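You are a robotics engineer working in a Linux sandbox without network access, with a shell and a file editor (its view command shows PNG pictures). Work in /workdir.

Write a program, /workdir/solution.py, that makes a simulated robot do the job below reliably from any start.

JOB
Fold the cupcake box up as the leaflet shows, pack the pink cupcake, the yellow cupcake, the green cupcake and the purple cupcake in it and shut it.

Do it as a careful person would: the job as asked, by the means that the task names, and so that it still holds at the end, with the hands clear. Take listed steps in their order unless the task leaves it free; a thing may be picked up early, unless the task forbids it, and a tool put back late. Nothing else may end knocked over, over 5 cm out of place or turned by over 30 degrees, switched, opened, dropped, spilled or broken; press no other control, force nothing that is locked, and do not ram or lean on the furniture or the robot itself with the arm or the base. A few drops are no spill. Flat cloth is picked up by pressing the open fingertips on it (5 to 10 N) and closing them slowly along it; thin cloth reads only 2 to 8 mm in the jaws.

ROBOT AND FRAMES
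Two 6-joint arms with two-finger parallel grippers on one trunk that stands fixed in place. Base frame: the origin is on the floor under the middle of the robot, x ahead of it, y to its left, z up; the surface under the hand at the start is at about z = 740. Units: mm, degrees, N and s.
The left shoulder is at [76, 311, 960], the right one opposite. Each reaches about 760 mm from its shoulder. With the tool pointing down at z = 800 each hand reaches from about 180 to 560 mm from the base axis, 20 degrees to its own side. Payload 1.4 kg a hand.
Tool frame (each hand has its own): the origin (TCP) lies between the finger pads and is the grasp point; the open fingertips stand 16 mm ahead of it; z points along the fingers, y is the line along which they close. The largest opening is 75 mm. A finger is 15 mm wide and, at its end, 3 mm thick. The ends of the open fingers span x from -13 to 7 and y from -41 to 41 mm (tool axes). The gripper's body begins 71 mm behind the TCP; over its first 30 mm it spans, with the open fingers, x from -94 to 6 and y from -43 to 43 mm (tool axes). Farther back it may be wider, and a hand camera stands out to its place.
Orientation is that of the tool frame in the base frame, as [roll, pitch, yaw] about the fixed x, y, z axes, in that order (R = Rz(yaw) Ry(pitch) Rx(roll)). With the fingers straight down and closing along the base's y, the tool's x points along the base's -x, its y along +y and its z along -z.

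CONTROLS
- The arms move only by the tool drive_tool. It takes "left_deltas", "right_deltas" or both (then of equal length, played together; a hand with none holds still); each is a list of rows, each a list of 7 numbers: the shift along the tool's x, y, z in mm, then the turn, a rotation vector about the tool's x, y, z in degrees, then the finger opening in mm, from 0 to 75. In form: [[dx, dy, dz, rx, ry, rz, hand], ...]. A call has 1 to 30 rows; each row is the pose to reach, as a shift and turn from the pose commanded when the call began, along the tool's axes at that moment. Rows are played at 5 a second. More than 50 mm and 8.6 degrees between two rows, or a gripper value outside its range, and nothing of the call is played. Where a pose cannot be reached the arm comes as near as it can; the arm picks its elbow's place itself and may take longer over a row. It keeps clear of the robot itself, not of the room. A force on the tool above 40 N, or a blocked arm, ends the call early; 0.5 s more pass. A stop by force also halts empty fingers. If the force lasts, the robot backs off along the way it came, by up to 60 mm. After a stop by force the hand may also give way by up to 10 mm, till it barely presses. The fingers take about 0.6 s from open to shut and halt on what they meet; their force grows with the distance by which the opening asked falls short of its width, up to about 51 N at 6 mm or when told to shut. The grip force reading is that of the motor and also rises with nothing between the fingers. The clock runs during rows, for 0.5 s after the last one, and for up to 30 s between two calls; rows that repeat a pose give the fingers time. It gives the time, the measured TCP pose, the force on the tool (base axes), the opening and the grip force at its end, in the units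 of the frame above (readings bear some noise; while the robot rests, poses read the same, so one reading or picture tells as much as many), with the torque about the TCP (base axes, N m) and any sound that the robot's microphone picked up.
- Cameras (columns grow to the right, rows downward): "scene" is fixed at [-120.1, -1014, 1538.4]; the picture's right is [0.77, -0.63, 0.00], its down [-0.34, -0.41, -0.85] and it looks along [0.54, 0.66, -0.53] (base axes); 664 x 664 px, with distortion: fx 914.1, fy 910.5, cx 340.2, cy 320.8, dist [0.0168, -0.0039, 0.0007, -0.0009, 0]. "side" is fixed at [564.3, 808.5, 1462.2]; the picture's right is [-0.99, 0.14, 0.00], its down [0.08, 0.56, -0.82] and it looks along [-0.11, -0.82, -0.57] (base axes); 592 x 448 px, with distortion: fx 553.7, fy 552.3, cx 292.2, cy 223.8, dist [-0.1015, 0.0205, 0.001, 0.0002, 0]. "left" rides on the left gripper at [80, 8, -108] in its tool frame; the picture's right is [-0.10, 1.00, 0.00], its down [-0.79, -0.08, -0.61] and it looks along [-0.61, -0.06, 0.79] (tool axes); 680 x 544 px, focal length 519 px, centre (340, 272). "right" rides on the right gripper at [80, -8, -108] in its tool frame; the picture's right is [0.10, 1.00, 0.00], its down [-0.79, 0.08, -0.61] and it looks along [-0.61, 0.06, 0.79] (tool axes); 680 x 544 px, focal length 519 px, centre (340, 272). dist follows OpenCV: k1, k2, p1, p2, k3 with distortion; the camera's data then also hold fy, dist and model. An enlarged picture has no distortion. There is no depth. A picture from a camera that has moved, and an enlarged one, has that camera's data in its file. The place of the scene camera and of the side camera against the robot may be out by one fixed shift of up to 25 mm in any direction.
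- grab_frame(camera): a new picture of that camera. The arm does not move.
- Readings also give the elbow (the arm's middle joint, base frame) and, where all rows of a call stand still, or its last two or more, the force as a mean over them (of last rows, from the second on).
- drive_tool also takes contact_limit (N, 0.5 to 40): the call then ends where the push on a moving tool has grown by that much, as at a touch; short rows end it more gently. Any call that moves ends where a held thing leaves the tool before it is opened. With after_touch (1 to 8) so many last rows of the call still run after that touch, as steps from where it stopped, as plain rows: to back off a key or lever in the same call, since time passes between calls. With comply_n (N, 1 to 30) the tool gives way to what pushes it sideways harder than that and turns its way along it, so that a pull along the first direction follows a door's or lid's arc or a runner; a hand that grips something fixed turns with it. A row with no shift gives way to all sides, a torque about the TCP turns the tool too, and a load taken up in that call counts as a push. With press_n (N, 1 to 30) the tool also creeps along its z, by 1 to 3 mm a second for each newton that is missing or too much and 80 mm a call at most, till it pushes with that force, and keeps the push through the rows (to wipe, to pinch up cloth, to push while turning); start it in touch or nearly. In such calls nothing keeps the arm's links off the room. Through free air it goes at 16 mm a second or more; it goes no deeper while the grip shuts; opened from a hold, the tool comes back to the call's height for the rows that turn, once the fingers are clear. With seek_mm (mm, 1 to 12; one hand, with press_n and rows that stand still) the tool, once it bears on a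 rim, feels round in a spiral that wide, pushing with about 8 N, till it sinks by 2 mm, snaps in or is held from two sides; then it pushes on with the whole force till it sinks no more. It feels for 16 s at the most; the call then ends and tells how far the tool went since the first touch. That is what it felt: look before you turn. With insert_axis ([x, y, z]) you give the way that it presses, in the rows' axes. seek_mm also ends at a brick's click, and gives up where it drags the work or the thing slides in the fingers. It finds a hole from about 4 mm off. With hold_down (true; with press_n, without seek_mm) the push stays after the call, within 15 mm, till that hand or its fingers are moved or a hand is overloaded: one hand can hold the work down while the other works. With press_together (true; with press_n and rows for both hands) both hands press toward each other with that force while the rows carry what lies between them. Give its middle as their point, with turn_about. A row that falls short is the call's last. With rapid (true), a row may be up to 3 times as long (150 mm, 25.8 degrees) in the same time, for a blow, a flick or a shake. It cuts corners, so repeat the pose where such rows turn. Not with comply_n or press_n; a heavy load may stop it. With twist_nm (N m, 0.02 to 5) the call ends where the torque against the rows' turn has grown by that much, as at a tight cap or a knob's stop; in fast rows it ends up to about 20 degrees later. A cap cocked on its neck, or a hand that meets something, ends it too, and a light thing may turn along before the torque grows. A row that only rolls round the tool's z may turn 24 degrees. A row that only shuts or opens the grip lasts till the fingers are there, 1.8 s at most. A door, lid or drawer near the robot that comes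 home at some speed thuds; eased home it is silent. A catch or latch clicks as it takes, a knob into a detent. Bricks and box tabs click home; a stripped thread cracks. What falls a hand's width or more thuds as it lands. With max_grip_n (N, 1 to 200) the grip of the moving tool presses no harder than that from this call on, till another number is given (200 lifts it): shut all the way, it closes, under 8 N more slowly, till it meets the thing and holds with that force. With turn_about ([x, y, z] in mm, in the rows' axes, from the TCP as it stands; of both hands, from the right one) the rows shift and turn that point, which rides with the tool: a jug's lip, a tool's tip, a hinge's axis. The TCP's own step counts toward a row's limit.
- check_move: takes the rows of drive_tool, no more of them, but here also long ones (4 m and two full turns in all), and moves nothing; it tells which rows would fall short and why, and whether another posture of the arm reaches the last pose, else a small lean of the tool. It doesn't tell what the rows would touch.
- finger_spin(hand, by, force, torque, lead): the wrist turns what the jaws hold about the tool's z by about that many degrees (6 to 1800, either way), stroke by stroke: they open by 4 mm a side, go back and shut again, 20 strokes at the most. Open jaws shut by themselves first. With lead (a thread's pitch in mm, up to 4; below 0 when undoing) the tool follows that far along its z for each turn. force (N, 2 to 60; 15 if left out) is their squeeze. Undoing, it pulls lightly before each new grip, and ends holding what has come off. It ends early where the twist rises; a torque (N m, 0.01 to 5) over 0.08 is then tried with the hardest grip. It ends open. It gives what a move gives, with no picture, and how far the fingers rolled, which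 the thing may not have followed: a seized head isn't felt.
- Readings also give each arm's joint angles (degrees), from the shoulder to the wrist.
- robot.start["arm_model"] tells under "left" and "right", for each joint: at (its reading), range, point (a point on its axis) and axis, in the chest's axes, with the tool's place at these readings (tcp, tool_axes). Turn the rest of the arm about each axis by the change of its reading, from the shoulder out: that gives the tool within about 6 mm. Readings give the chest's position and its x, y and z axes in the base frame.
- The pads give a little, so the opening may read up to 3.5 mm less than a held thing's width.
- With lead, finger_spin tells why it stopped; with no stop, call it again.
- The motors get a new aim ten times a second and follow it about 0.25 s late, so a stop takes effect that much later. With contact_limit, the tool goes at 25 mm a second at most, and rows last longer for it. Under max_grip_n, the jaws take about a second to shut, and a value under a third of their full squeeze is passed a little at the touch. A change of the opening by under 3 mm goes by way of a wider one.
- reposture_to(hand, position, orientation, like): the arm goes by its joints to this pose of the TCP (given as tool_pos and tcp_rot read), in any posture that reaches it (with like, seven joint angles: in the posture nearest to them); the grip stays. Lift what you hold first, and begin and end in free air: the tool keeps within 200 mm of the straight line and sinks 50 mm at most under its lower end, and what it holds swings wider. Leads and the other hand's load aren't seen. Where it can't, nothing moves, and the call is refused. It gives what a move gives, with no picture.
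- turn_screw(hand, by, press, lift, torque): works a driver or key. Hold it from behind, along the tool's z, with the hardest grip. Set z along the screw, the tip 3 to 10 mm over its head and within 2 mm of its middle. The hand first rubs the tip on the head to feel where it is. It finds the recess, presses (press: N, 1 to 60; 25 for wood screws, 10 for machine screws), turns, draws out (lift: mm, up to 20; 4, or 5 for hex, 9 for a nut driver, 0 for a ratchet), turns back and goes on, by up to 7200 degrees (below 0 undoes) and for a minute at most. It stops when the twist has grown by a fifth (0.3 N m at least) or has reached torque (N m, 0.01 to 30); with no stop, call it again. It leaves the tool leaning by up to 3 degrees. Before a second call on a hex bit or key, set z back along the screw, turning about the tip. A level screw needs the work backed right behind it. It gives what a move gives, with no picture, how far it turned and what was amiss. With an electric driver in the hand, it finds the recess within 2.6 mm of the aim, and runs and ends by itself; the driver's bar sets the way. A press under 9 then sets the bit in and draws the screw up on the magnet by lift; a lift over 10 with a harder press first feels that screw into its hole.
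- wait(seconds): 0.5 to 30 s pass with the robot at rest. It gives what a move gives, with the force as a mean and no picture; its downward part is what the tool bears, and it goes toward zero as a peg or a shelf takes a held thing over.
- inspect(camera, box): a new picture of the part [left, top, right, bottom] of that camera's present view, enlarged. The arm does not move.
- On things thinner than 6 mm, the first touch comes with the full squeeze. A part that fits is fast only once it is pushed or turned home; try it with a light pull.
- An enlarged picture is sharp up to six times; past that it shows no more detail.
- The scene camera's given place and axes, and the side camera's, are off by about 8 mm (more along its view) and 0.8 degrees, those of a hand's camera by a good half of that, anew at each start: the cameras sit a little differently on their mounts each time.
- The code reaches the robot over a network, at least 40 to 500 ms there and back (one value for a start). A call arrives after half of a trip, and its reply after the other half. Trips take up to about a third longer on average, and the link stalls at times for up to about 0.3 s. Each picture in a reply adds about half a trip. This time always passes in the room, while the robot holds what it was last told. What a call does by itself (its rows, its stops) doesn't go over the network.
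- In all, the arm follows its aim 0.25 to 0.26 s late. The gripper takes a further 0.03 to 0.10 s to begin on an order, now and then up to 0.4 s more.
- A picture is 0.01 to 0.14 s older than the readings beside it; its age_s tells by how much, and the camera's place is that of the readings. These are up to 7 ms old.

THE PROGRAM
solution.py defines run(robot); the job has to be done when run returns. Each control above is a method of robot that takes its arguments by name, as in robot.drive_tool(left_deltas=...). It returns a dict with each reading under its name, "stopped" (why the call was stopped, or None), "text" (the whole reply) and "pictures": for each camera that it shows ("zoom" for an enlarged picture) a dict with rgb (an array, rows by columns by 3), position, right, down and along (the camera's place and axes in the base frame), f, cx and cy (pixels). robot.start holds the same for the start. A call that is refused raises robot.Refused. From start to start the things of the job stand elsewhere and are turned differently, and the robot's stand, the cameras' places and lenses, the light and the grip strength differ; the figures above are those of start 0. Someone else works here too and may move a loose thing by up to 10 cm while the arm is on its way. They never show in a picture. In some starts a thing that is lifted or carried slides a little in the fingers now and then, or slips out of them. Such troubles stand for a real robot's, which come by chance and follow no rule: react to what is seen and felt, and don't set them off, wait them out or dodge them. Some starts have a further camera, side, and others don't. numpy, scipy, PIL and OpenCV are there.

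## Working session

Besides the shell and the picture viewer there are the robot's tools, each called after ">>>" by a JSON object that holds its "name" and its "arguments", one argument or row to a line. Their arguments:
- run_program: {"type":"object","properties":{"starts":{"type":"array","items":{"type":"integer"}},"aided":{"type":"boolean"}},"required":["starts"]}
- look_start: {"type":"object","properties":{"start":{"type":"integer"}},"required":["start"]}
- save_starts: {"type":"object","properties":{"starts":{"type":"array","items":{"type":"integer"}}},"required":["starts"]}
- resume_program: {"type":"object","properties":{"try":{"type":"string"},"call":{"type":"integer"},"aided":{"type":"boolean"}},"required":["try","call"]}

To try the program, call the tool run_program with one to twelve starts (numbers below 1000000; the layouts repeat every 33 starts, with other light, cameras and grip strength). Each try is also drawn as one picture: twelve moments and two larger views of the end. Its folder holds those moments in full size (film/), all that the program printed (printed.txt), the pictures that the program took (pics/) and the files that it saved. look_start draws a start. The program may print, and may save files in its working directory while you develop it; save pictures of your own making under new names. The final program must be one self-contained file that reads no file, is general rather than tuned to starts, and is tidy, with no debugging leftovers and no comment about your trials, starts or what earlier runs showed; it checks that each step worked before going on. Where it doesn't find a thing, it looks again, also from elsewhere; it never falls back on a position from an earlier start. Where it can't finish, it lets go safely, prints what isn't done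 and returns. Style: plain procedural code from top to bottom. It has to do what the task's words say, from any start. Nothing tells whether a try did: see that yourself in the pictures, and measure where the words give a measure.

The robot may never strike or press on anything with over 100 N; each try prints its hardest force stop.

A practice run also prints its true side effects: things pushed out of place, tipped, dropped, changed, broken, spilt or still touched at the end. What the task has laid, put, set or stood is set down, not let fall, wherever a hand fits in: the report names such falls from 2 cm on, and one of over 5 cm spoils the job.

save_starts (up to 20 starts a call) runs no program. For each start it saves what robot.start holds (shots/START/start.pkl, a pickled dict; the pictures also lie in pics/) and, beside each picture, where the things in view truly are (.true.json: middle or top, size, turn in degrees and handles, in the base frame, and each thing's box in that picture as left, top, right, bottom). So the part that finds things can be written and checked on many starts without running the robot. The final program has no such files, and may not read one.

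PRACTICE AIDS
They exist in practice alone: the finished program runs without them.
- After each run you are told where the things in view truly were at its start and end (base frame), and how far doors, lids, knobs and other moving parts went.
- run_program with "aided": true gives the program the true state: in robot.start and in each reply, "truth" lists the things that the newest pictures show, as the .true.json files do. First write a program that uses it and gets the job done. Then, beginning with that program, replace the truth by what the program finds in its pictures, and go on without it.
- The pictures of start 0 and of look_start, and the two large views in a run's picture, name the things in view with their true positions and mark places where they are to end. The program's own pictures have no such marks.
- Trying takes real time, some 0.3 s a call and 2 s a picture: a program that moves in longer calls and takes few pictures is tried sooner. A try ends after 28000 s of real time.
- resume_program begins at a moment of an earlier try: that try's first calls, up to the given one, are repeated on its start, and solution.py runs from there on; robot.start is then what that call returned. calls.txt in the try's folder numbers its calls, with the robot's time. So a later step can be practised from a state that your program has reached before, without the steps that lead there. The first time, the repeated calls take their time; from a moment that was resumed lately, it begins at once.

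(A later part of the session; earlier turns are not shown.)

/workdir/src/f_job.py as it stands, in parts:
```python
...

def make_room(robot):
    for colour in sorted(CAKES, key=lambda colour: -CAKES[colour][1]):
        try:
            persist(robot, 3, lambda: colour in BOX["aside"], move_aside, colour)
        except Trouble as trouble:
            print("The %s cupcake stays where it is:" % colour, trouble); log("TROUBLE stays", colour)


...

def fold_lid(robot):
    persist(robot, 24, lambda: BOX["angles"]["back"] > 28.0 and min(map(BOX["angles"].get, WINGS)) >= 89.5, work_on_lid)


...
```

>>> {"name": "resume_program", "arguments": {
  "try": "109_start56",
  "call": 114,
  "aided": true
}}

```text
start 56: the program ran to its end; ended at 300 s after 34 calls; force stops 0; side effects: none; picture: runs/111_start56/film.png
truly, at the start (base frame, mm): cupcake box middle [459.0, -204.0, 741.0], turned 135.0 degrees; pink cupcake middle [597.0, 91.0, 761.0], turned -156.0 degrees; cupcake box inside top [458.0, -205.0, 743.0], turned 135.0 degrees; yellow cupcake middle [511.0, 72.0, 761.0], turned 161.0 degrees; green cupcake middle [378.0, -1.0, 761.0], turned 42.0 degrees; purple cupcake middle [691.0, -130.0, 761.0], turned 131.0 degrees; cupcake box right back ear middle [310.0, -208.0, 741.0], turned to 0.0 degrees (shut 90.0, open 0.0); cupcake box right side middle [385.0, -132.0, 741.0], turned to -0.0 degrees (shut 90.0, open 0.0); cupcake box right lid wing middle [242.0, -292.0, 741.0], turned to 0.0 degrees (shut 90.0, open 0.0); cupcake box back wall middle [383.0, -281.0, 741.0], turned to -0.0 degrees (shut 90.0, open 0.0); cupcake box lid middle [310.0, -354.0, 741.0], turned to 0.0 degrees (shut 90.0, open 0.0); cupcake box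 right front ear middle [461.0, -55.0, 741.0], turned to -0.0 degrees (shut 90.0, open 0.0); cupcake box front wall middle [535.0, -127.0, 741.0], turned to -0.0 degrees (shut 90.0, open 0.0); cupcake box left back ear middle [456.0, -353.0, 741.0], turned to 0.0 degrees (shut 90.0, open 0.0); cupcake box lid flap middle [241.0, -424.0, 741.0], turned to 0.0 degrees (shut 90.0, open 0.0); cupcake box left lid wing middle [373.0, -422.0, 741.0], turned to 0.0 degrees (shut 90.0, open 0.0)
truly, at the end (base frame, mm): cupcake box middle [361.0, -293.0, 741.0], turned 136.0 degrees; pink cupcake middle [575.0, 276.0, 761.0], turned -155.0 degrees; cupcake box inside top [360.0, -295.0, 743.0], turned 136.0 degrees; yellow cupcake middle [516.0, 212.0, 761.0], turned 141.0 degrees; green cupcake middle [599.0, 192.0, 761.0], turned 72.0 degrees; purple cupcake middle [458.0, 158.0, 761.0], turned 92.0 degrees; cupcake box right back ear middle [213.0, -299.0, 742.0], turned to 0.2 degrees (shut 90.0, open 0.0); cupcake box back wall middle [286.0, -371.0, 742.0], turned to 0.0 degrees (shut 90.0, open 0.0); cupcake box right lid wing middle [146.0, -384.0, 742.0], turned to 0.0 degrees (shut 90.0, open 0.0); cupcake box lid middle [215.0, -445.0, 742.0], turned to -0.0 degrees (shut 90.0, open 0.0); cupcake box right side middle [287.0, -222.0, 742.0], turned to 0.2 degrees (shut 90.0, open 0.0); cupcake box left back ear middle [361.0, -442.0, 742.0], turned to 0.1 degrees (shut 90.0, open 0.0); cupcake box left lid wing middle [279.0, -512.0, 742.0], turned to 0.0 degrees (shut 90.0, open 0.0); cupcake box lid flap middle [147.0, -516.0, 741.0], turned to 0.0 degrees (shut 90.0, open 0.0); cupcake box left side middle [436.0, -365.0, 742.0], turned to 0.2 degrees (shut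 90.0, open 0.0); cupcake box right front ear middle [362.0, -144.0, 742.0], turned to 0.2 degrees (shut 90.0, open 0.0)
truly, parts that move: cupcake box right back ear turns from 90 (shut) to 0 (open) degrees: 0 at the start, 0 to 0.2 on the way, 0.2 at the end; cupcake box right side turns from 90 (shut) to 0 (open) degrees: -0 at the start, -0 to 0.2 on the way, 0.2 at the end; cupcake box right lid wing turns from 90 (shut) to 0 (open) degrees: 0 at the start, 0 to 0 on the way, 0 at the end; cupcake box back wall turns from 90 (shut) to 0 (open) degrees: -0 at the start, -0 to -0 on the way, 0 at the end; cupcake box lid turns from 90 (shut) to 0 (open) degrees: 0 at the start, 0 to 0 on the way, -0 at the end; cupcake box right front ear turns from 90 (shut) to 0 (open) degrees: -0 at the start, -0 to 0.2 on the way, 0.2 at the end; cupcake box front wall turns from 90 (shut) to 0 (open) degrees: -0 at the start, -0 to 0.1 on the way, 0.1 at the end; cupcake box left back ear turns from 90 (shut) to 0 (open) degrees: 0 at the start, 0 to 0.1 on the way, 0.1 at the end
```

```bash
cd /workdir && cat runs/111_start56/log.txt | cut -c1-170 | tail -34; cat /tmp/bg.sh | head -3; ls -la /tmp/bg.sh; which setsid nohup nice
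```

```text
   way right [33] margin 16
near t238 r [-2. 20.  4.] e [ 1. -2.  1.] F [ 1.  0. -7.] w0 box(459,-204,741,135 t0) pi(575,276,761 t0) ye(516,212,761 t0) gr(599,192,761 t0) pu(742,-60,761 t0) 
work t241 r [-2. 40.  4.] e [ 2.  4. -0.] F [ 0.  4. -5.] w0 box(361,-293,741,136 t0) 
left t243 r [-3. 38. 68.] e [ 1.  2. -1.] F [1. 0. 1.] w0 
   carried 1 [ 369. -291.  136.] for [ 360. -300.  136.]
aside purple [746.  -54.8 740. ] [460. 160. 740.]
   transfer purple [746.  -54.8 740. ] [460. 160. 740.] right (61, 0, 28) margin -3
   arrive t262 r [-106. -387.   63.] e [-3. -0.  6.] F [-0. -0.  1.] w75 
   arrive t264 r [-106. -387.   63.] e [-3. -0.  6.] F [-0.  0.  0.] w75 
      miss [ 3.7 -4.9 -0. ]
   arrive t269 r [-118. -436.   31.] e [-1.  1.  3.] F [1. 0. 0.] w75 
at t269 r [-118. -436.   31.] e [-1.  1.  3.] F [1. 0. 0.] w75 
grip t273 r [-119. -439.   32.] e [-1. -1.  4.] F [-0. -0.  0.] w42 pu(747,-64,762 t0) 
   detour [0. 0. 0.]
over t276 r [-100. -407.   49.] e [ 0.  2. -8.] F [-0.  1.  0.] w42 pu(709,-74,780 t10) 
over t283 r [ 243. -392.   45.] e [-0.  3. -9.] F [-0. -0.  1.] w42 pu(455,153,775 t8) 
over t284 r [ 244. -394.   44.] e [1. 1. 1.] F [ 0. -1. -1.] w42 
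   arrive t288 r [ 244. -395.   31.] e [ 1. -1.  3.] F [ 0. -1. -2.] w42 pu(457,157,762 t1) 
   arrive t290 r [ 244. -395.   31.] e [ 1. -1.  3.] F [ 0. -1. -2.] w42 
down t290 r [ 244. -395.   31.] e [ 1. -1.  3.] F [ 0. -1. -2.] w42 
      set, miss [ 0.   2.5 -0. ]
aside purple [460. 160. 740.] None
#!/bin/bash
cd /workdir; export OMP_NUM_THREADS=1 OPENBLAS_NUM_THREADS=1
for r in 094_start19 094_start13 089_start0 089_start7 089_start9 094_start35 094_start10 094_start17 107_start21 107_start27 094_start38 089_start18 107_start22 109_start30 109_start80 109_start61; do LAST=3 nice -n 19 python dev/sim.py $r 2; done > /workdir/bg.txt 2>&1
-rwxr-xr-x 1 agent agent 345 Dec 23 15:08 /tmp/bg.sh
/bin/nohup
/bin/nice
which: no setsid in (/usr/local/sbin:/usr/local/bin:/usr/sbin:/usr/bin:/sbin:/bin)
```

```bash
cd /workdir && python - <<'E'
def sub(p,a,b):
    s=open(p).read(); assert s.count(a)==1,(p,a,s.count(a)); open(p,'w').write(s.replace(a,b))
sub('src/f_job.py','''def fold_lid(robot):
''','''def fold_lid(robot):
    make_room(robot)
''')
sub('src/f_job.py','''def make_room(robot):
''','''def make_room(robot):
    """Sets aside each cupcake that still stands where it was found."""
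''')
E
export OMP_NUM_THREADS=1 OPENBLAS_NUM_THREADS=1; printf "094_start19 2\n094_start13 2\n089_start0 2\n089_start7 2\n094_start35 2\n107_start21 2\n" | LAST=3 xargs -L1 -P2 python dev/sim.py; python final.py /tmp/final_check.py && ./mk.sh dev/e19.py && rm -rf src_112 && cp -r src src_112; cat > /tmp/bg.sh <<'E'
#!/bin/bash
cd /workdir; export OMP_NUM_THREADS=1 OPENBLAS_NUM_THREADS=1
for k in 3 4; do for r in 109_start85 109_start79 094_start19 094_start13 089_start0 089_start7 089_start9 094_start35 094_start10 094_start17 107_start21 107_start27 094_start38 089_start18 107_start22 109_start30 109_start80 109_start61; do nice -n 19 python dev/sim.py $r $k; done; done > /workdir/bg.txt 2>&1
E
nohup bash /tmp/bg.sh >/dev/null 2>&1 &
sleep 2; ls bg.txt
```

```text
094_start13 2 ok rows 1999 carries 9 cpu 26 
     leeway 1 @fold_task ('left side', 104.0)
094_start19 2 ok rows 2257 carries 11 cpu 40 
     leeway 1 @squeeze_task ('left side', 155.0)
089_start0 2 ok rows 1918 carries 7 cpu 21
094_start35 2 ok rows 1821 carries 6 cpu 19
089_start7 2 ok rows 2094 carries 11 cpu 28 
     leeway 1 @lever_task ('right side', 55.0)
107_start21 2 ok rows 2012 carries 10 cpu 31 
     leeway 1 @fold_task ('right side', 104.0) 
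     leeway 1 @squeeze_task ('left side', 155.0)
undefined set()
unused set()
lines 2434 longest 165 over 140: 19
bg.txt
```

>>> {"name": "run_program", "arguments": {
  "starts": [118,112,107,89,97,100,102,77,68,106]
}}

```text
start 118: the program ran to its end; ended at 1216 s after 476 calls; force stops 0; side effects: none; picture: runs/112_start118/film.png
truly, at the start (base frame, mm): cupcake box middle [367.0, -119.0, 741.0], turned -167.0 degrees; pink cupcake middle [401.0, 106.0, 761.0], turned -45.0 degrees; cupcake box inside top [367.0, -121.0, 743.0], turned -167.0 degrees; yellow cupcake middle [296.0, 183.0, 761.0], turned -137.0 degrees; green cupcake middle [505.0, 77.0, 761.0], turned -40.0 degrees; purple cupcake middle [370.0, 189.0, 761.0], turned -112.0 degrees; cupcake box right side middle [266.0, -142.0, 741.0], turned to -0.0 degrees (shut 90.0, open 0.0); cupcake box front wall middle [343.0, -14.0, 741.0], turned to -0.0 degrees (shut 90.0, open 0.0); cupcake box right front ear middle [243.0, -37.0, 741.0], turned to -0.0 degrees (shut 90.0, open 0.0); cupcake box wall top middle [336.0, 16.0, 741.0], turned to -0.0 degrees (shut 90.0, open 0.0); cupcake box back wall middle [391.0, -225.0, 741.0], turned to -0.0 degrees (shut 90.0, open 0.0); cupcake box right back ear middle [290.0, -247.0, 741.0], turned to 0.0 degrees (shut 90.0, open 0.0); cupcake box inner wall middle [330.0, 44.0, 741.0], turned to -0.0 degrees (shut 90.0, open 0.0); cupcake box left side middle [467.0, -96.0, 741.0], turned to -0.0 degrees (shut 90.0, open 0.0); cupcake box left front ear middle [443.0, 9.0, 741.0], turned to -0.0 degrees (shut 90.0, open 0.0); cupcake box left back ear middle [491.0, -201.0, 741.0], turned to 0.0 degrees (shut 90.0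, open 0.0)
truly, at the end (base frame, mm): cupcake box middle [408.0, -157.0, 742.0], turned -163.0 degrees; pink cupcake middle [234.0, 216.0, 761.0], turned -135.0 degrees; cupcake box inside top [408.0, -159.0, 743.0], turned -163.0 degrees; yellow cupcake middle [497.0, 275.0, 761.0], turned -18.0 degrees; green cupcake middle [555.0, 196.0, 761.0], turned -40.0 degrees; purple cupcake middle [576.0, 274.0, 761.0], turned -172.0 degrees; cupcake box right lid wing middle [384.0, -389.0, 745.0], turned to 1.0 degrees (shut 90.0, open 0.0); cupcake box right back ear middle [387.0, -246.0, 767.0], turned to 89.6 degrees (shut 90.0, open 0.0); cupcake box right side middle [336.0, -180.0, 768.0], turned to 91.9 degrees (shut 90.0, open 0.0); cupcake box lid middle [471.0, -359.0, 745.0], turned to -1.2 degrees (shut 90.0, open 0.0); cupcake box back wall middle [440.0, -260.0, 742.0], turned to 2.1 degrees (shut 90.0, open 0.0); cupcake box lid flap middle [500.0, -453.0, 746.0], turned to 0.4 degrees (shut 90.0, open 0.0); cupcake box right front ear middle [340.0, -96.0, 767.0], turned to 90.2 degrees (shut 90.0, open 0.0); cupcake box left back ear middle [527.0, -224.0, 770.0], turned to -43.0 degrees (shut 90.0, open 0.0); cupcake box left lid wing middle [560.0, -334.0, 745.0], turned to 0.5 degrees (shut 90.0, open 0.0); cupcake box left side middle [478.0, -135.0, 768.0], turned to 96.3 degrees (shut 90.0, open 0.0)
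truly, parts that move: cupcake box right side turns from 90 (shut) to 0 (open) degrees: -0 at the start, -0.1 to 155.6 on the way, 91.9 at the end; cupcake box front wall turns from 90 (shut) to 0 (open) degrees: -0 at the start, -2 to 2.8 on the way, -0.1 at the end; cupcake box right front ear turns from 90 (shut) to 0 (open) degrees: -0 at the start, -53.4 to 151.5 on the way, 90.2 at the end; cupcake box wall top turns from 90 (shut) to 0 (open) degrees: -0 at the start, -0.2 to 0.5 on the way, -0.1 at the end; cupcake box back wall turns from 90 (shut) to 0 (open) degrees: -0 at the start, -0.5 to 20.2 on the way, 2.1 at the end; cupcake box right back ear turns from 90 (shut) to 0 (open) degrees: 0 at the start, -53.7 to 150.3 on the way, 89.6 at the end; cupcake box inner wall turns from 90 (shut) to 0 (open) degrees: -0 at the start, -0.1 to 1 on the way, 0.2 at the end; cupcake box left side turns from 90 (shut) to 0 (open) degrees: -0 at the start, -0.1 to 162.1 on the way, 96.3 at the end
Trying again: there is no room to work on the box
Trying again: there is no room to work on the box
Trying again: there is no room to work on the box
Trying again: there is no room to work on the box
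Trying again: there is no room to work on the box
Trying again: there is no room to work on the box

start 112: the program ran to its end; ended at 2338 s after 995 calls; force stops 1, the hardest at 48 N; side effects: none; picture: runs/112_start112/film.png
truly, at the start (base frame, mm): cupcake box middle [327.0, -137.0, 741.0], turned 161.0 degrees; pink cupcake middle [248.0, 98.0, 761.0], turned 2.0 degrees; cupcake box inside top [326.0, -139.0, 743.0], turned 161.0 degrees; yellow cupcake middle [375.0, 232.0, 761.0], turned -94.0 degrees; green cupcake middle [290.0, 171.0, 761.0], turned 24.0 degrees; purple cupcake middle [385.0, 315.0, 761.0], turned -157.0 degrees; cupcake box right front ear middle [263.0, -2.0, 741.0], turned to -0.0 degrees (shut 90.0, open 0.0); cupcake box right side middle [229.0, -104.0, 741.0], turned to -0.0 degrees (shut 90.0, open 0.0); cupcake box front wall middle [361.0, -34.0, 741.0], turned to -0.0 degrees (shut 90.0, open 0.0); cupcake box wall top middle [371.0, -6.0, 741.0], turned to -0.0 degrees (shut 90.0, open 0.0); cupcake box inner wall middle [380.0, 22.0, 741.0], turned to -0.0 degrees (shut 90.0, open 0.0); cupcake box right back ear middle [195.0, -206.0, 741.0], turned to 0.0 degrees (shut 90.0, open 0.0); cupcake box left front ear middle [459.0, -68.0, 741.0], turned to -0.0 degrees (shut 90.0, open 0.0); cupcake box back wall middle [292.0, -240.0, 741.0], turned to -0.0 degrees (shut 90.0, open 0.0); cupcake box left side middle [425.0, -170.0, 741.0], turned to -0.0 degrees (shut 90.0, open 0.0); cupcake box left back ear middle [390.0, -272.0, 741.0], turned to 0.0 degrees (shut 90.0, open 0.0)
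truly, at the end (base frame, mm): cupcake box middle [351.0, -43.0, 741.0], turned -165.0 degrees; pink cupcake middle [396.0, -69.0, 764.0], turned -129.0 degrees; cupcake box inside top [351.0, -44.0, 743.0], turned -165.0 degrees; yellow cupcake middle [334.0, -85.0, 764.0], turned -44.0 degrees; green cupcake middle [372.0, -6.0, 764.0], turned -53.0 degrees; purple cupcake middle [317.0, -21.0, 764.0], turned -157.0 degrees; cupcake box right back ear middle [326.0, -130.0, 767.0], turned to 89.5 degrees (shut 90.0, open 0.0); cupcake box back wall middle [372.0, -122.0, 768.0], turned to 87.8 degrees (shut 90.0, open 0.0); cupcake box right lid wing middle [284.0, -65.0, 771.0], turned to 94.3 degrees (shut 90.0, open 0.0); cupcake box right side middle [278.0, -62.0, 768.0], turned to 91.4 degrees (shut 90.0, open 0.0); cupcake box lid middle [353.0, -49.0, 791.0], turned to 94.6 degrees (shut 90.0, open 0.0); cupcake box wall top middle [331.0, 33.0, 795.0], turned to 89.4 degrees (shut 90.0, open 0.0); cupcake box left back ear middle [416.0, -106.0, 767.0], turned to 89.5 degrees (shut 90.0, open 0.0); cupcake box front wall middle [330.0, 36.0, 768.0], turned to 89.5 degrees (shut 90.0, open 0.0); cupcake box right front ear middle [286.0, 21.0, 767.0], turned to 89.6 degrees (shut 90.0, open 0.0); cupcake box inner wall middle [332.0, 30.0, 768.0], turned to 90.0 degrees (shut 90.0, open 0.0)
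truly, parts that move: cupcake box right front ear turns from 90 (shut) to 0 (open) degrees: -0 at the start, -75.7 to 149.7 on the way, 89.6 at the end; cupcake box right side turns from 90 (shut) to 0 (open) degrees: -0 at the start, -0.1 to 161.9 on the way, 91.4 at the end; cupcake box front wall turns from 90 (shut) to 0 (open) degrees: -0 at the start, -1.9 to 90.5 on the way, 89.5 at the end; cupcake box wall top turns from 90 (shut) to 0 (open) degrees: -0 at the start, -0.2 to 98.3 on the way, 89.4 at the end; cupcake box inner wall turns from 90 (shut) to 0 (open) degrees: -0 at the start, -0.1 to 112 on the way, 90 at the end; cupcake box right back ear turns from 90 (shut) to 0 (open) degrees: 0 at the start, -76.1 to 149.3 on the way, 89.5 at the end; cupcake box left front ear turns from 90 (shut) to 0 (open) degrees: -0 at the start, -75.2 to 153.6 on the way, 89.6 at the end; cupcake box back wall turns from 90 (shut) to 0 (open) degrees: -0 at the start, -4.5 to 90.5 on the way, 87.8 at the end
Trying again: an arm was held up: stopped in row 10 (left hand): the force on the tool passed its limit at 48 N (the readings are from after the stop); the commanded pose is now the measured one

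start 107: the program ran to its end; ended at 2476 s after 940 calls; force stops 0; side effects: none; picture: runs/112_start107/film.png
truly, at the start (base frame, mm): cupcake box middle [433.0, -192.0, 741.0], turned -142.0 degrees; pink cupcake middle [421.0, 324.0, 761.0], turned -59.0 degrees; cupcake box inside top [434.0, -193.0, 743.0], turned -142.0 degrees; yellow cupcake middle [562.0, 154.0, 761.0], turned -77.0 degrees; green cupcake middle [618.0, 295.0, 761.0], turned 119.0 degrees; purple cupcake middle [464.0, 68.0, 761.0], turned 22.0 degrees; cupcake box wall top middle [348.0, -83.0, 741.0], turned to -0.0 degrees (shut 90.0, open 0.0); cupcake box inner wall middle [330.0, -60.0, 741.0], turned to -0.0 degrees (shut 90.0, open 0.0); cupcake box front wall middle [367.0, -107.0, 741.0], turned to -0.0 degrees (shut 90.0, open 0.0); cupcake box right front ear middle [286.0, -170.0, 741.0], turned to -0.0 degrees (shut 90.0, open 0.0); cupcake box left front ear middle [448.0, -44.0, 741.0], turned to -0.0 degrees (shut 90.0, open 0.0); cupcake box right side middle [352.0, -255.0, 741.0], turned to -0.0 degrees (shut 90.0, open 0.0); cupcake box left side middle [515.0, -129.0, 741.0], turned to -0.0 degrees (shut 90.0, open 0.0); cupcake box back wall middle [500.0, -278.0, 741.0], turned to -0.0 degrees (shut 90.0, open 0.0); cupcake box right back ear middle [418.0, -340.0, 741.0], turned to 0.0 degrees (shut 90.0, open 0.0); cupcake box left back ear middle [580.0, -214.0, 741.0], turned to 0.0 degrees (shut 90.0, open 0.0)
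truly, at the end (base frame, mm): cupcake box middle [401.0, -44.0, 741.0], turned 164.0 degrees; pink cupcake middle [421.0, -87.0, 764.0], turned 47.0 degrees; cupcake box inside top [400.0, -46.0, 743.0], turned 164.0 degrees; yellow cupcake middle [362.0, -72.0, 764.0], turned 9.0 degrees; green cupcake middle [437.0, -26.0, 764.0], turned -45.0 degrees; purple cupcake middle [382.0, -10.0, 764.0], turned 38.0 degrees; cupcake box right back ear middle [335.0, -107.0, 767.0], turned to 89.5 degrees (shut 90.0, open 0.0); cupcake box back wall middle [378.0, -124.0, 768.0], turned to 87.8 degrees (shut 90.0, open 0.0); cupcake box left back ear middle [424.0, -133.0, 767.0], turned to 89.5 degrees (shut 90.0, open 0.0); cupcake box lid middle [399.0, -51.0, 791.0], turned to 94.7 degrees (shut 90.0, open 0.0); cupcake box right lid wing middle [332.0, -30.0, 771.0], turned to 95.6 degrees (shut 90.0, open 0.0); cupcake box right side middle [328.0, -24.0, 768.0], turned to 91.4 degrees (shut 90.0, open 0.0); cupcake box right front ear middle [378.0, 44.0, 767.0], turned to 89.6 degrees (shut 90.0, open 0.0)
truly, parts that move: cupcake box wall top turns from 90 (shut) to 0 (open) degrees: -0 at the start, -0.2 to 97.7 on the way, 88.9 at the end; cupcake box inner wall turns from 90 (shut) to 0 (open) degrees: -0 at the start, -0 to 103.6 on the way, 90.3 at the end; cupcake box front wall turns from 90 (shut) to 0 (open) degrees: -0 at the start, -1.6 to 90.4 on the way, 89.5 at the end; cupcake box right front ear turns from 90 (shut) to 0 (open) degrees: -0 at the start, -28.6 to 152.8 on the way, 89.6 at the end; cupcake box left front ear turns from 90 (shut) to 0 (open) degrees: -0 at the start, -30.4 to 152.8 on the way, 89.6 at the end; cupcake box right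 side turns from 90 (shut) to 0 (open) degrees: -0 at the start, -0.1 to 148.6 on the way, 91.4 at the end; cupcake box left side turns from 90 (shut) to 0 (open) degrees: -0 at the start, -0.1 to 149.1 on the way, 91.4 at the end; cupcake box back wall turns from 90 (shut) to 0 (open) degrees: -0 at the start, -0.3 to 90.5 on the way, 87.8 at the end

start 89: the program ran to its end; ended at 2406 s after 946 calls; force stops 0; side effects: none; picture: runs/112_start89/film.png
truly, at the start (base frame, mm): cupcake box middle [459.0, -204.0, 741.0], turned 135.0 degrees; pink cupcake middle [597.0, 91.0, 761.0], turned -156.0 degrees; cupcake box inside top [458.0, -205.0, 743.0], turned 135.0 degrees; yellow cupcake middle [511.0, 72.0, 761.0], turned 161.0 degrees; green cupcake middle [378.0, -1.0, 761.0], turned 42.0 degrees; purple cupcake middle [691.0, -130.0, 761.0], turned 131.0 degrees; cupcake box right back ear middle [310.0, -208.0, 741.0], turned to 0.0 degrees (shut 90.0, open 0.0); cupcake box right side middle [385.0, -132.0, 741.0], turned to -0.0 degrees (shut 90.0, open 0.0); cupcake box back wall middle [383.0, -281.0, 741.0], turned to -0.0 degrees (shut 90.0, open 0.0); cupcake box right lid wing middle [242.0, -292.0, 741.0], turned to 0.0 degrees (shut 90.0, open 0.0); cupcake box right front ear middle [461.0, -55.0, 741.0], turned to -0.0 degrees (shut 90.0, open 0.0); cupcake box lid middle [310.0, -354.0, 741.0], turned to 0.0 degrees (shut 90.0, open 0.0); cupcake box front wall middle [535.0, -127.0, 741.0], turned to -0.0 degrees (shut 90.0, open 0.0); cupcake box left back ear middle [456.0, -353.0, 741.0], turned to 0.0 degrees (shut 90.0, open 0.0); cupcake box left side middle [532.0, -277.0, 741.0], turned to -0.0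 degrees (shut 90.0, open 0.0); cupcake box wall top middle [556.0, -106.0, 741.0], turned to -0.0 degrees (shut 90.0, open 0.0)
truly, at the end (base frame, mm): cupcake box middle [445.0, -34.0, 741.0], turned 166.0 degrees; pink cupcake middle [467.0, -77.0, 764.0], turned -163.0 degrees; yellow cupcake middle [408.0, -62.0, 764.0], turned -69.0 degrees; purple cupcake middle [425.0, 1.0, 764.0], turned -30.0 degrees; leaflet middle [578.0, -432.0, 873.0], turned -134.0 degrees; cupcake box back wall middle [424.0, -114.0, 768.0], turned to 87.8 degrees (shut 90.0, open 0.0); cupcake box left back ear middle [470.0, -121.0, 767.0], turned to 89.5 degrees (shut 90.0, open 0.0); cupcake box right back ear middle [380.0, -98.0, 767.0], turned to 89.5 degrees (shut 90.0, open 0.0); cupcake box lid middle [443.0, -40.0, 791.0], turned to 94.7 degrees (shut 90.0, open 0.0); cupcake box left lid wing middle [511.0, -55.0, 771.0], turned to 97.3 degrees (shut 90.0, open 0.0); cupcake box right lid wing middle [375.0, -21.0, 771.0], turned to 93.8 degrees (shut 90.0, open 0.0); cupcake box right front ear middle [419.0, 54.0, 767.0], turned to 89.6 degrees (shut 90.0, open 0.0); cupcake box left side middle [518.0, -52.0, 768.0], turned to 91.3 degrees (shut 90.0, open 0.0); cupcake box right side middle [371.0, -15.0, 768.0], turned to 91.4 degrees (shut 90.0, open 0.0); cupcake box wall top middle [464.0, 43.0, 794.0], turned to 90.5 degrees (shut 90.0, open 0.0); cupcake box front wall middle [465.0, 46.0, 768.0], turned to 89.5 degrees (shut 90.0, open 0.0)
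truly, parts that move: cupcake box right back ear turns from 90 (shut) to 0 (open) degrees: 0 at the start, -30.3 to 151.6 on the way, 89.5 at the end; cupcake box right side turns from 90 (shut) to 0 (open) degrees: -0 at the start, -0 to 148.9 on the way, 91.4 at the end; cupcake box back wall turns from 90 (shut) to 0 (open) degrees: -0 at the start, -0.9 to 90.5 on the way, 87.8 at the end; cupcake box right lid wing turns from 90 (shut) to 0 (open) degrees: 0 at the start, -0.1 to 158 on the way, 93.8 at the end; cupcake box right front ear turns from 90 (shut) to 0 (open) degrees: -0 at the start, -29.8 to 152.2 on the way, 89.6 at the end; cupcake box lid turns from 90 (shut) to 0 (open) degrees: 0 at the start, -3.5 to 94.7 on the way, 94.7 at the end; cupcake box front wall turns from 90 (shut) to 0 (open) degrees: -0 at the start, -2.8 to 90 on the way, 89.5 at the end; cupcake box left back ear turns from 90 (shut) to 0 (open) degrees: 0 at the start, -58 to 151.7 on the way, 89.5 at the end

start 97: the program ran to its end; ended at 2457 s after 985 calls; force stops 1, the hardest at 40 N; side effects: none; picture: runs/112_start97/film.png
truly, at the start (base frame, mm): cupcake box middle [375.0, -45.0, 741.0], turned 164.0 degrees; pink cupcake middle [424.0, 242.0, 761.0], turned 16.0 degrees; cupcake box inside top [374.0, -47.0, 743.0], turned 164.0 degrees; yellow cupcake middle [461.0, 156.0, 761.0], turned -80.0 degrees; green cupcake middle [555.0, 190.0, 761.0], turned 61.0 degrees; purple cupcake middle [489.0, 392.0, 761.0], turned 60.0 degrees; cupcake box right side middle [276.0, -17.0, 741.0], turned to -0.0 degrees (shut 90.0, open 0.0); cupcake box right back ear middle [246.0, -120.0, 741.0], turned to 0.0 degrees (shut 90.0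, open 0.0); cupcake box back wall middle [345.0, -149.0, 741.0], turned to -0.0 degrees (shut 90.0, open 0.0); cupcake box right front ear middle [305.0, 87.0, 741.0], turned to -0.0 degrees (shut 90.0, open 0.0); cupcake box front wall middle [405.0, 59.0, 741.0], turned to -0.0 degrees (shut 90.0, open 0.0); cupcake box right lid wing middle [226.0, -226.0, 741.0], turned to 0.0 degrees (shut 90.0, open 0.0); cupcake box wall top middle [413.0, 88.0, 741.0], turned to -0.0 degrees (shut 90.0, open 0.0); cupcake box lid middle [316.0, -248.0, 741.0], turned to 0.0 degrees (shut 90.0, open 0.0); cupcake box left side middle [474.0, -74.0, 741.0], turned to -0.0 degrees (shut 90.0, open 0.0); cupcake box left back ear middle [444.0, -177.0, 741.0], turned to 0.0 degrees (shut 90.0, open 0.0)
truly, at the end (base frame, mm): cupcake box middle [393.0, -35.0, 741.0], turned 166.0 degrees; pink cupcake middle [412.0, -79.0, 764.0], turned -51.0 degrees; cupcake box inside top [392.0, -37.0, 743.0], turned 166.0 degrees; yellow cupcake middle [354.0, -65.0, 764.0], turned -48.0 degrees; green cupcake middle [430.0, -17.0, 764.0], turned 163.0 degrees; purple cupcake middle [371.0, -3.0, 764.0], turned 62.0 degrees; cupcake box right back ear middle [328.0, -100.0, 768.0], turned to 89.5 degrees (shut 90.0, open 0.0); cupcake box back wall middle [373.0, -116.0, 768.0], turned to 87.8 degrees (shut 90.0, open 0.0); cupcake box left back ear middle [419.0, -123.0, 767.0], turned to 89.5 degrees (shut 90.0, open 0.0); cupcake box lid middle [391.0, -42.0, 792.0], turned to 94.3 degrees (shut 90.0, open 0.0); cupcake box right lid wing middle [324.0, -23.0, 771.0], turned to 96.4 degrees (shut 90.0, open 0.0); cupcake box right front ear middle [366.0, 52.0, 768.0], turned to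 89.6 degrees (shut 90.0, open 0.0); cupcake box right side middle [319.0, -17.0, 768.0], turned to 90.9 degrees (shut 90.0, open 0.0); cupcake box wall top middle [412.0, 41.0, 794.0], turned to 91.9 degrees (shut 90.0, open 0.0)
truly, parts that move: cupcake box right side turns from 90 (shut) to 0 (open) degrees: -0 at the start, -0.1 to 154.8 on the way, 90.9 at the end; cupcake box right back ear turns from 90 (shut) to 0 (open) degrees: 0 at the start, -51 to 147.1 on the way, 89.5 at the end; cupcake box back wall turns from 90 (shut) to 0 (open) degrees: -0 at the start, -0.1 to 90.5 on the way, 87.8 at the end; cupcake box right front ear turns from 90 (shut) to 0 (open) degrees: -0 at the start, -50.7 to 152 on the way, 89.6 at the end; cupcake box front wall turns from 90 (shut) to 0 (open) degrees: -0 at the start, -2.6 to 90.3 on the way, 89.5 at the end; cupcake box right lid wing turns from 90 (shut) to 0 (open) degrees: 0 at the start, -0.1 to 162.6 on the way, 96.4 at the end; cupcake box wall top turns from 90 (shut) to 0 (open) degrees: -0 at the start, -0.2 to 97.3 on the way, 91.9 at the end; cupcake box lid turns from 90 (shut) to 0 (open) degrees: 0 at the start, -3.1 to 94.3 on the way, 94.3 at the end
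Trying again: an arm was held up: stopped in row 23 (right hand): the arm was blocked (hand on something outside); the commanded pose is now the measured one
Trying again: an arm was held up: stopped in row 23 (right hand): the arm was blocked (hand on something outside); the commanded pose is now the measured one
Trying again: an arm was held up: stopped in row 4 (left hand): the force on the tool passed its limit at 40 N (the readings are from after the stop); the commanded pose is now the measured one

start 100: the program ran to its end; ended at 2259 s after 863 calls; force stops 0; side effects: none; picture: runs/112_start100/film.png
truly, at the start (base frame, mm): cupcake box middle [524.0, -277.0, 741.0], turned 143.0 degrees; pink cupcake middle [457.0, -34.0, 761.0], turned -40.0 degrees; cupcake box inside top [523.0, -279.0, 743.0], turned 143.0 degrees; yellow cupcake middle [528.0, -52.0, 761.0], turned -82.0 degrees; green cupcake middle [622.0, 226.0, 761.0], turned 130.0 degrees; purple cupcake middle [637.0, 50.0, 761.0], turned 148.0 degrees; cupcake box right back ear middle [377.0, -302.0, 741.0], turned to 0.0 degrees (shut 90.0, open 0.0); cupcake box right side middle [441.0, -215.0, 741.0], turned to -0.0 degrees (shut 90.0, open 0.0); cupcake box right lid wing middle [321.0, -393.0, 741.0], turned to 0.0 degrees (shut 90.0, open 0.0); cupcake box back wall middle [459.0, -364.0, 741.0], turned to -0.0 degrees (shut 90.0, open 0.0); cupcake box right front ear middle [506.0, -130.0, 741.0], turned to -0.0 degrees (shut 90.0, open 0.0); cupcake box lid middle [397.0, -446.0, 741.0], turned to 0.0 degrees (shut 90.0, open 0.0); cupcake box front wall middle [589.0, -191.0, 741.0], turned to -0.0 degrees (shut 90.0, open 0.0); cupcake box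 lid flap middle [338.0, -525.0, 741.0], turned to 0.0 degrees (shut 90.0, open 0.0); cupcake box left back ear middle [542.0, -425.0, 741.0], turned to 0.0 degrees (shut 90.0, open 0.0); cupcake box wall top middle [607.0, -167.0, 741.0], turned to -0.0 degrees (shut 90.0, open 0.0)
truly, at the end (base frame, mm): cupcake box middle [391.0, -8.0, 741.0], turned -166.0 degrees; pink cupcake middle [435.0, -37.0, 764.0], turned -121.0 degrees; cupcake box inside top [391.0, -9.0, 743.0], turned -166.0 degrees; yellow cupcake middle [375.0, -47.0, 764.0], turned 28.0 degrees; green cupcake middle [421.0, 29.0, 764.0], turned 149.0 degrees; purple cupcake middle [362.0, 15.0, 764.0], turned 78.0 degrees; cupcake box wall top middle [372.0, 68.0, 794.0], turned to 91.0 degrees (shut 90.0, open 0.0); cupcake box right front ear middle [326.0, 57.0, 767.0], turned to 89.6 degrees (shut 90.0, open 0.0); cupcake box front wall middle [371.0, 72.0, 768.0], turned to 89.5 degrees (shut 90.0, open 0.0); cupcake box inner wall middle [372.0, 65.0, 768.0], turned to 88.2 degrees (shut 90.0, open 0.0); cupcake box lid flap middle [374.0, 60.0, 766.0], turned to 85.2 degrees (shut 90.0, open 0.0); cupcake box left front ear middle [417.0, 80.0, 767.0], turned to 89.6 degrees (shut 90.0, open 0.0); cupcake box right back ear middle [365.0, -95.0, 767.0], turned to 89.5 degrees (shut 90.0, open 0.0); cupcake box lid middle [392.0, -15.0, 791.0], turned to 94.6 degrees (shut 90.0, open 0.0); cupcake box right side middle [317.0, -26.0, 768.0], turned to 91.2 degrees (shut 90.0, open 0.0); cupcake box right lid wing middle [324.0, -29.0, 771.0], turned to 95.4 degrees (shut 90.0, open 0.0)
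truly, parts that move: cupcake box right back ear turns from 90 (shut) to 0 (open) degrees: 0 at the start, -21.7 to 150.8 on the way, 89.5 at the end; cupcake box right side turns from 90 (shut) to 0 (open) degrees: -0 at the start, -0.1 to 145.6 on the way, 91.2 at the end; cupcake box right lid wing turns from 90 (shut) to 0 (open) degrees: 0 at the start, -0.1 to 160.5 on the way, 95.4 at the end; cupcake box back wall turns from 90 (shut) to 0 (open) degrees: -0 at the start, -1.9 to 90.5 on the way, 87.8 at the end; cupcake box right front ear turns from 90 (shut) to 0 (open) degrees: -0 at the start, -21.4 to 153.5 on the way, 89.6 at the end; cupcake box lid turns from 90 (shut) to 0 (open) degrees: 0 at the start, -1.7 to 94.7 on the way, 94.6 at the end; cupcake box front wall turns from 90 (shut) to 0 (open) degrees: -0 at the start, -4.9 to 90.4 on the way, 89.5 at the end; cupcake box lid flap turns from 90 (shut) to 0 (open) degrees: 0 at the start, -0.1 to 118.2 on the way, 85.2 at the end

start 102: the program ran to its end; ended at 2346 s after 939 calls; force stops 0; side effects: none; picture: runs/112_start102/film.png
truly, at the start (base frame, mm): cupcake box middle [392.0, -222.0, 741.0], turned -179.0 degrees; pink cupcake middle [472.0, 23.0, 761.0], turned 79.0 degrees; cupcake box inside top [392.0, -223.0, 743.0], turned -179.0 degrees; yellow cupcake middle [594.0, 226.0, 761.0], turned -174.0 degrees; green cupcake middle [550.0, -39.0, 761.0], turned 129.0 degrees; purple cupcake middle [374.0, 137.0, 761.0], turned 163.0 degrees; cupcake box right front ear middle [287.0, -116.0, 741.0], turned to -0.0 degrees (shut 90.0, open 0.0); cupcake box front wall middle [390.0, -113.0, 741.0], turned to -0.0 degrees (shut 90.0, open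 0.0); cupcake box wall top middle [390.0, -83.0, 741.0], turned to -0.0 degrees (shut 90.0, open 0.0); cupcake box right side middle [288.0, -223.0, 741.0], turned to -0.0 degrees (shut 90.0, open 0.0); cupcake box inner wall middle [389.0, -54.0, 741.0], turned to -0.0 degrees (shut 90.0, open 0.0); cupcake box left front ear middle [493.0, -113.0, 741.0], turned to -0.0 degrees (shut 90.0, open 0.0); cupcake box right back ear middle [290.0, -331.0, 741.0], turned to 0.0 degrees (shut 90.0, open 0.0); cupcake box left side middle [495.0, -220.0, 741.0], turned to -0.0 degrees (shut 90.0, open 0.0); cupcake box back wall middle [393.0, -330.0, 741.0], turned to -0.0 degrees (shut 90.0, open 0.0); cupcake box left back ear middle [496.0, -328.0, 741.0], turned to 0.0 degrees (shut 90.0, open 0.0)
truly, at the end (base frame, mm): cupcake box middle [400.0, -80.0, 741.0], turned 166.0 degrees; pink cupcake middle [418.0, -125.0, 764.0], turned 171.0 degrees; cupcake box inside top [400.0, -82.0, 743.0], turned 166.0 degrees; yellow cupcake middle [360.0, -110.0, 764.0], turned 87.0 degrees; green cupcake middle [439.0, -62.0, 764.0], turned -171.0 degrees; cupcake box left back ear middle [426.0, -168.0, 767.0], turned to 89.5 degrees (shut 90.0, open 0.0); cupcake box back wall middle [380.0, -161.0, 768.0], turned to 87.8 degrees (shut 90.0, open 0.0); cupcake box right back ear middle [336.0, -145.0, 767.0], turned to 89.5 degrees (shut 90.0, open 0.0); cupcake box lid middle [398.0, -87.0, 791.0], turned to 94.6 degrees (shut 90.0, open 0.0); cupcake box left lid wing middle [467.0, -102.0, 771.0], turned to 95.0 degrees (shut 90.0, open 0.0); cupcake box left side middle [474.0, -99.0, 768.0], turned to 91.4 degrees (shut 90.0, open 0.0); cupcake box right lid wing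 middle [331.0, -68.0, 771.0], turned to 94.4 degrees (shut 90.0, open 0.0); cupcake box right side middle [327.0, -62.0, 768.0], turned to 91.4 degrees (shut 90.0, open 0.0); cupcake box wall top middle [419.0, -4.0, 794.0], turned to 92.2 degrees (shut 90.0, open 0.0); cupcake box lid flap middle [417.0, -12.0, 766.0], turned to 85.2 degrees (shut 90.0, open 0.0); cupcake box left front ear middle [464.0, -16.0, 767.0], turned to 89.6 degrees (shut 90.0, open 0.0)
truly, parts that move: cupcake box right front ear turns from 90 (shut) to 0 (open) degrees: -0 at the start, -31.5 to 152 on the way, 89.6 at the end; cupcake box front wall turns from 90 (shut) to 0 (open) degrees: -0 at the start, -3.9 to 90.5 on the way, 89.5 at the end; cupcake box wall top turns from 90 (shut) to 0 (open) degrees: -0 at the start, -0.2 to 97.9 on the way, 92.2 at the end; cupcake box right side turns from 90 (shut) to 0 (open) degrees: -0 at the start, -0.1 to 149.4 on the way, 91.4 at the end; cupcake box inner wall turns from 90 (shut) to 0 (open) degrees: -0 at the start, -0.2 to 110 on the way, 87 at the end; cupcake box left front ear turns from 90 (shut) to 0 (open) degrees: -0 at the start, -33.5 to 153.1 on the way, 89.6 at the end; cupcake box right back ear turns from 90 (shut) to 0 (open) degrees: 0 at the start, -32 to 152.9 on the way, 89.5 at the end; cupcake box left side turns from 90 (shut) to 0 (open) degrees: -0 at the start, -0.1 to 149.8 on the way, 91.4 at the end

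start 77: the program ran to its end; ended at 2314 s after 826 calls; force stops 0; side effects: none; picture: runs/112_start77/film.png
truly, at the start (base frame, mm): cupcake box middle [463.0, -190.0, 741.0], turned -46.0 degrees; pink cupcake middle [566.0, 160.0, 761.0], turned -176.0 degrees; cupcake box inside top [464.0, -188.0, 743.0], turned -46.0 degrees; yellow cupcake middle [456.0, 47.0, 761.0], turned -109.0 degrees; green cupcake middle [460.0, 240.0, 761.0], turned 98.0 degrees; purple cupcake middle [745.0, 196.0, 761.0], turned 23.0 degrees; cupcake box left side middle [392.0, -115.0, 741.0], turned to -0.0 degrees (shut 90.0, open 0.0); cupcake box left front ear middle [314.0, -189.0, 741.0], turned to -0.0 degrees (shut 90.0, open 0.0); cupcake box left back ear middle [470.0, -41.0, 741.0], turned to 0.0 degrees (shut 90.0, open 0.0); cupcake box front wall middle [385.0, -264.0, 741.0], turned to -0.0 degrees (shut 90.0, open 0.0); cupcake box wall top middle [363.0, -285.0, 741.0], turned to -0.0 degrees (shut 90.0, open 0.0); cupcake box inner wall middle [342.0, -305.0, 741.0], turned to 0.0 degrees (shut 90.0, open 0.0); cupcake box back wall middle [542.0, -115.0, 741.0], turned to -0.0 degrees (shut 90.0, open 0.0); cupcake box right side middle [534.0, -264.0, 741.0], turned to -0.0 degrees (shut 90.0, open 0.0); cupcake box right front ear middle [456.0, -338.0, 741.0], turned to -0.0 degrees (shut 90.0, open 0.0); cupcake box left lid wing middle [555.0, 25.0, 741.0], turned to 0.0 degrees (shut 90.0, open 0.0)
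truly, at the end (base frame, mm): cupcake box middle [446.0, -60.0, 741.0], turned 149.0 degrees; pink cupcake middle [458.0, -109.0, 764.0], turned 107.0 degrees; cupcake box inside top [445.0, -61.0, 743.0], turned 149.0 degrees; yellow cupcake middle [402.0, -75.0, 764.0], turned 14.0 degrees; green cupcake middle [492.0, -53.0, 764.0], turned 141.0 degrees; purple cupcake middle [434.0, -19.0, 764.0], turned -34.0 degrees; cupcake box right back ear middle [366.0, -104.0, 767.0], turned to 89.5 degrees (shut 90.0, open 0.0); cupcake box back wall middle [404.0, -131.0, 768.0], turned to 87.8 degrees (shut 90.0, open 0.0); cupcake box right front ear middle [446.0, 31.0, 767.0], turned to 89.6 degrees (shut 90.0, open 0.0); cupcake box left back ear middle [446.0, -151.0, 767.0], turned to 89.5 degrees (shut 90.0, open 0.0); cupcake box right side middle [381.0, -21.0, 768.0], turned to 91.3 degrees (shut 90.0, open 0.0); cupcake box right lid wing middle [383.0, -28.0, 771.0], turned to 94.6 degrees (shut 90.0, open 0.0); cupcake box wall top middle [486.0, 8.0, 794.0], turned to 90.5 degrees (shut 90.0, open 0.0); cupcake box lid middle [442.0, -66.0, 791.0], turned to 94.7 degrees (shut 90.0, open 0.0); cupcake box front wall middle [488.0, 11.0, 768.0], turned to 89.5 degrees (shut 90.0, open 0.0); cupcake box inner wall middle [484.0, 4.0, 768.0], turned to 88.7 degrees (shut 90.0, open 0.0)
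truly, parts that move: cupcake box left side turns from 90 (shut) to 0 (open) degrees: -0 at the start, -0 to 161.5 on the way, 91.4 at the end; cupcake box left front ear turns from 90 (shut) to 0 (open) degrees: -0 at the start, -74.6 to 153 on the way, 89.6 at the end; cupcake box left back ear turns from 90 (shut) to 0 (open) degrees: 0 at the start, -75 to 149.3 on the way, 89.5 at the end; cupcake box front wall turns from 90 (shut) to 0 (open) degrees: -0 at the start, -0.6 to 89.9 on the way, 89.5 at the end; cupcake box wall top turns from 90 (shut) to 0 (open) degrees: -0 at the start, -0.1 to 97.7 on the way, 90.5 at the end; cupcake box inner wall turns from 90 (shut) to 0 (open) degrees: 0 at the start, -0.1 to 106 on the way, 88.7 at the end; cupcake box back wall turns from 90 (shut) to 0 (open) degrees: -0 at the start, -0.3 to 90.5 on the way, 87.8 at the end; cupcake box right side turns from 90 (shut) to 0 (open) degrees: -0 at the start, -0.1 to 149.2 on the way, 91.3 at the end

start 68: the program ran to its end; ended at 2283 s after 919 calls; force stops 0; side effects: none; picture: runs/112_start68/film.png
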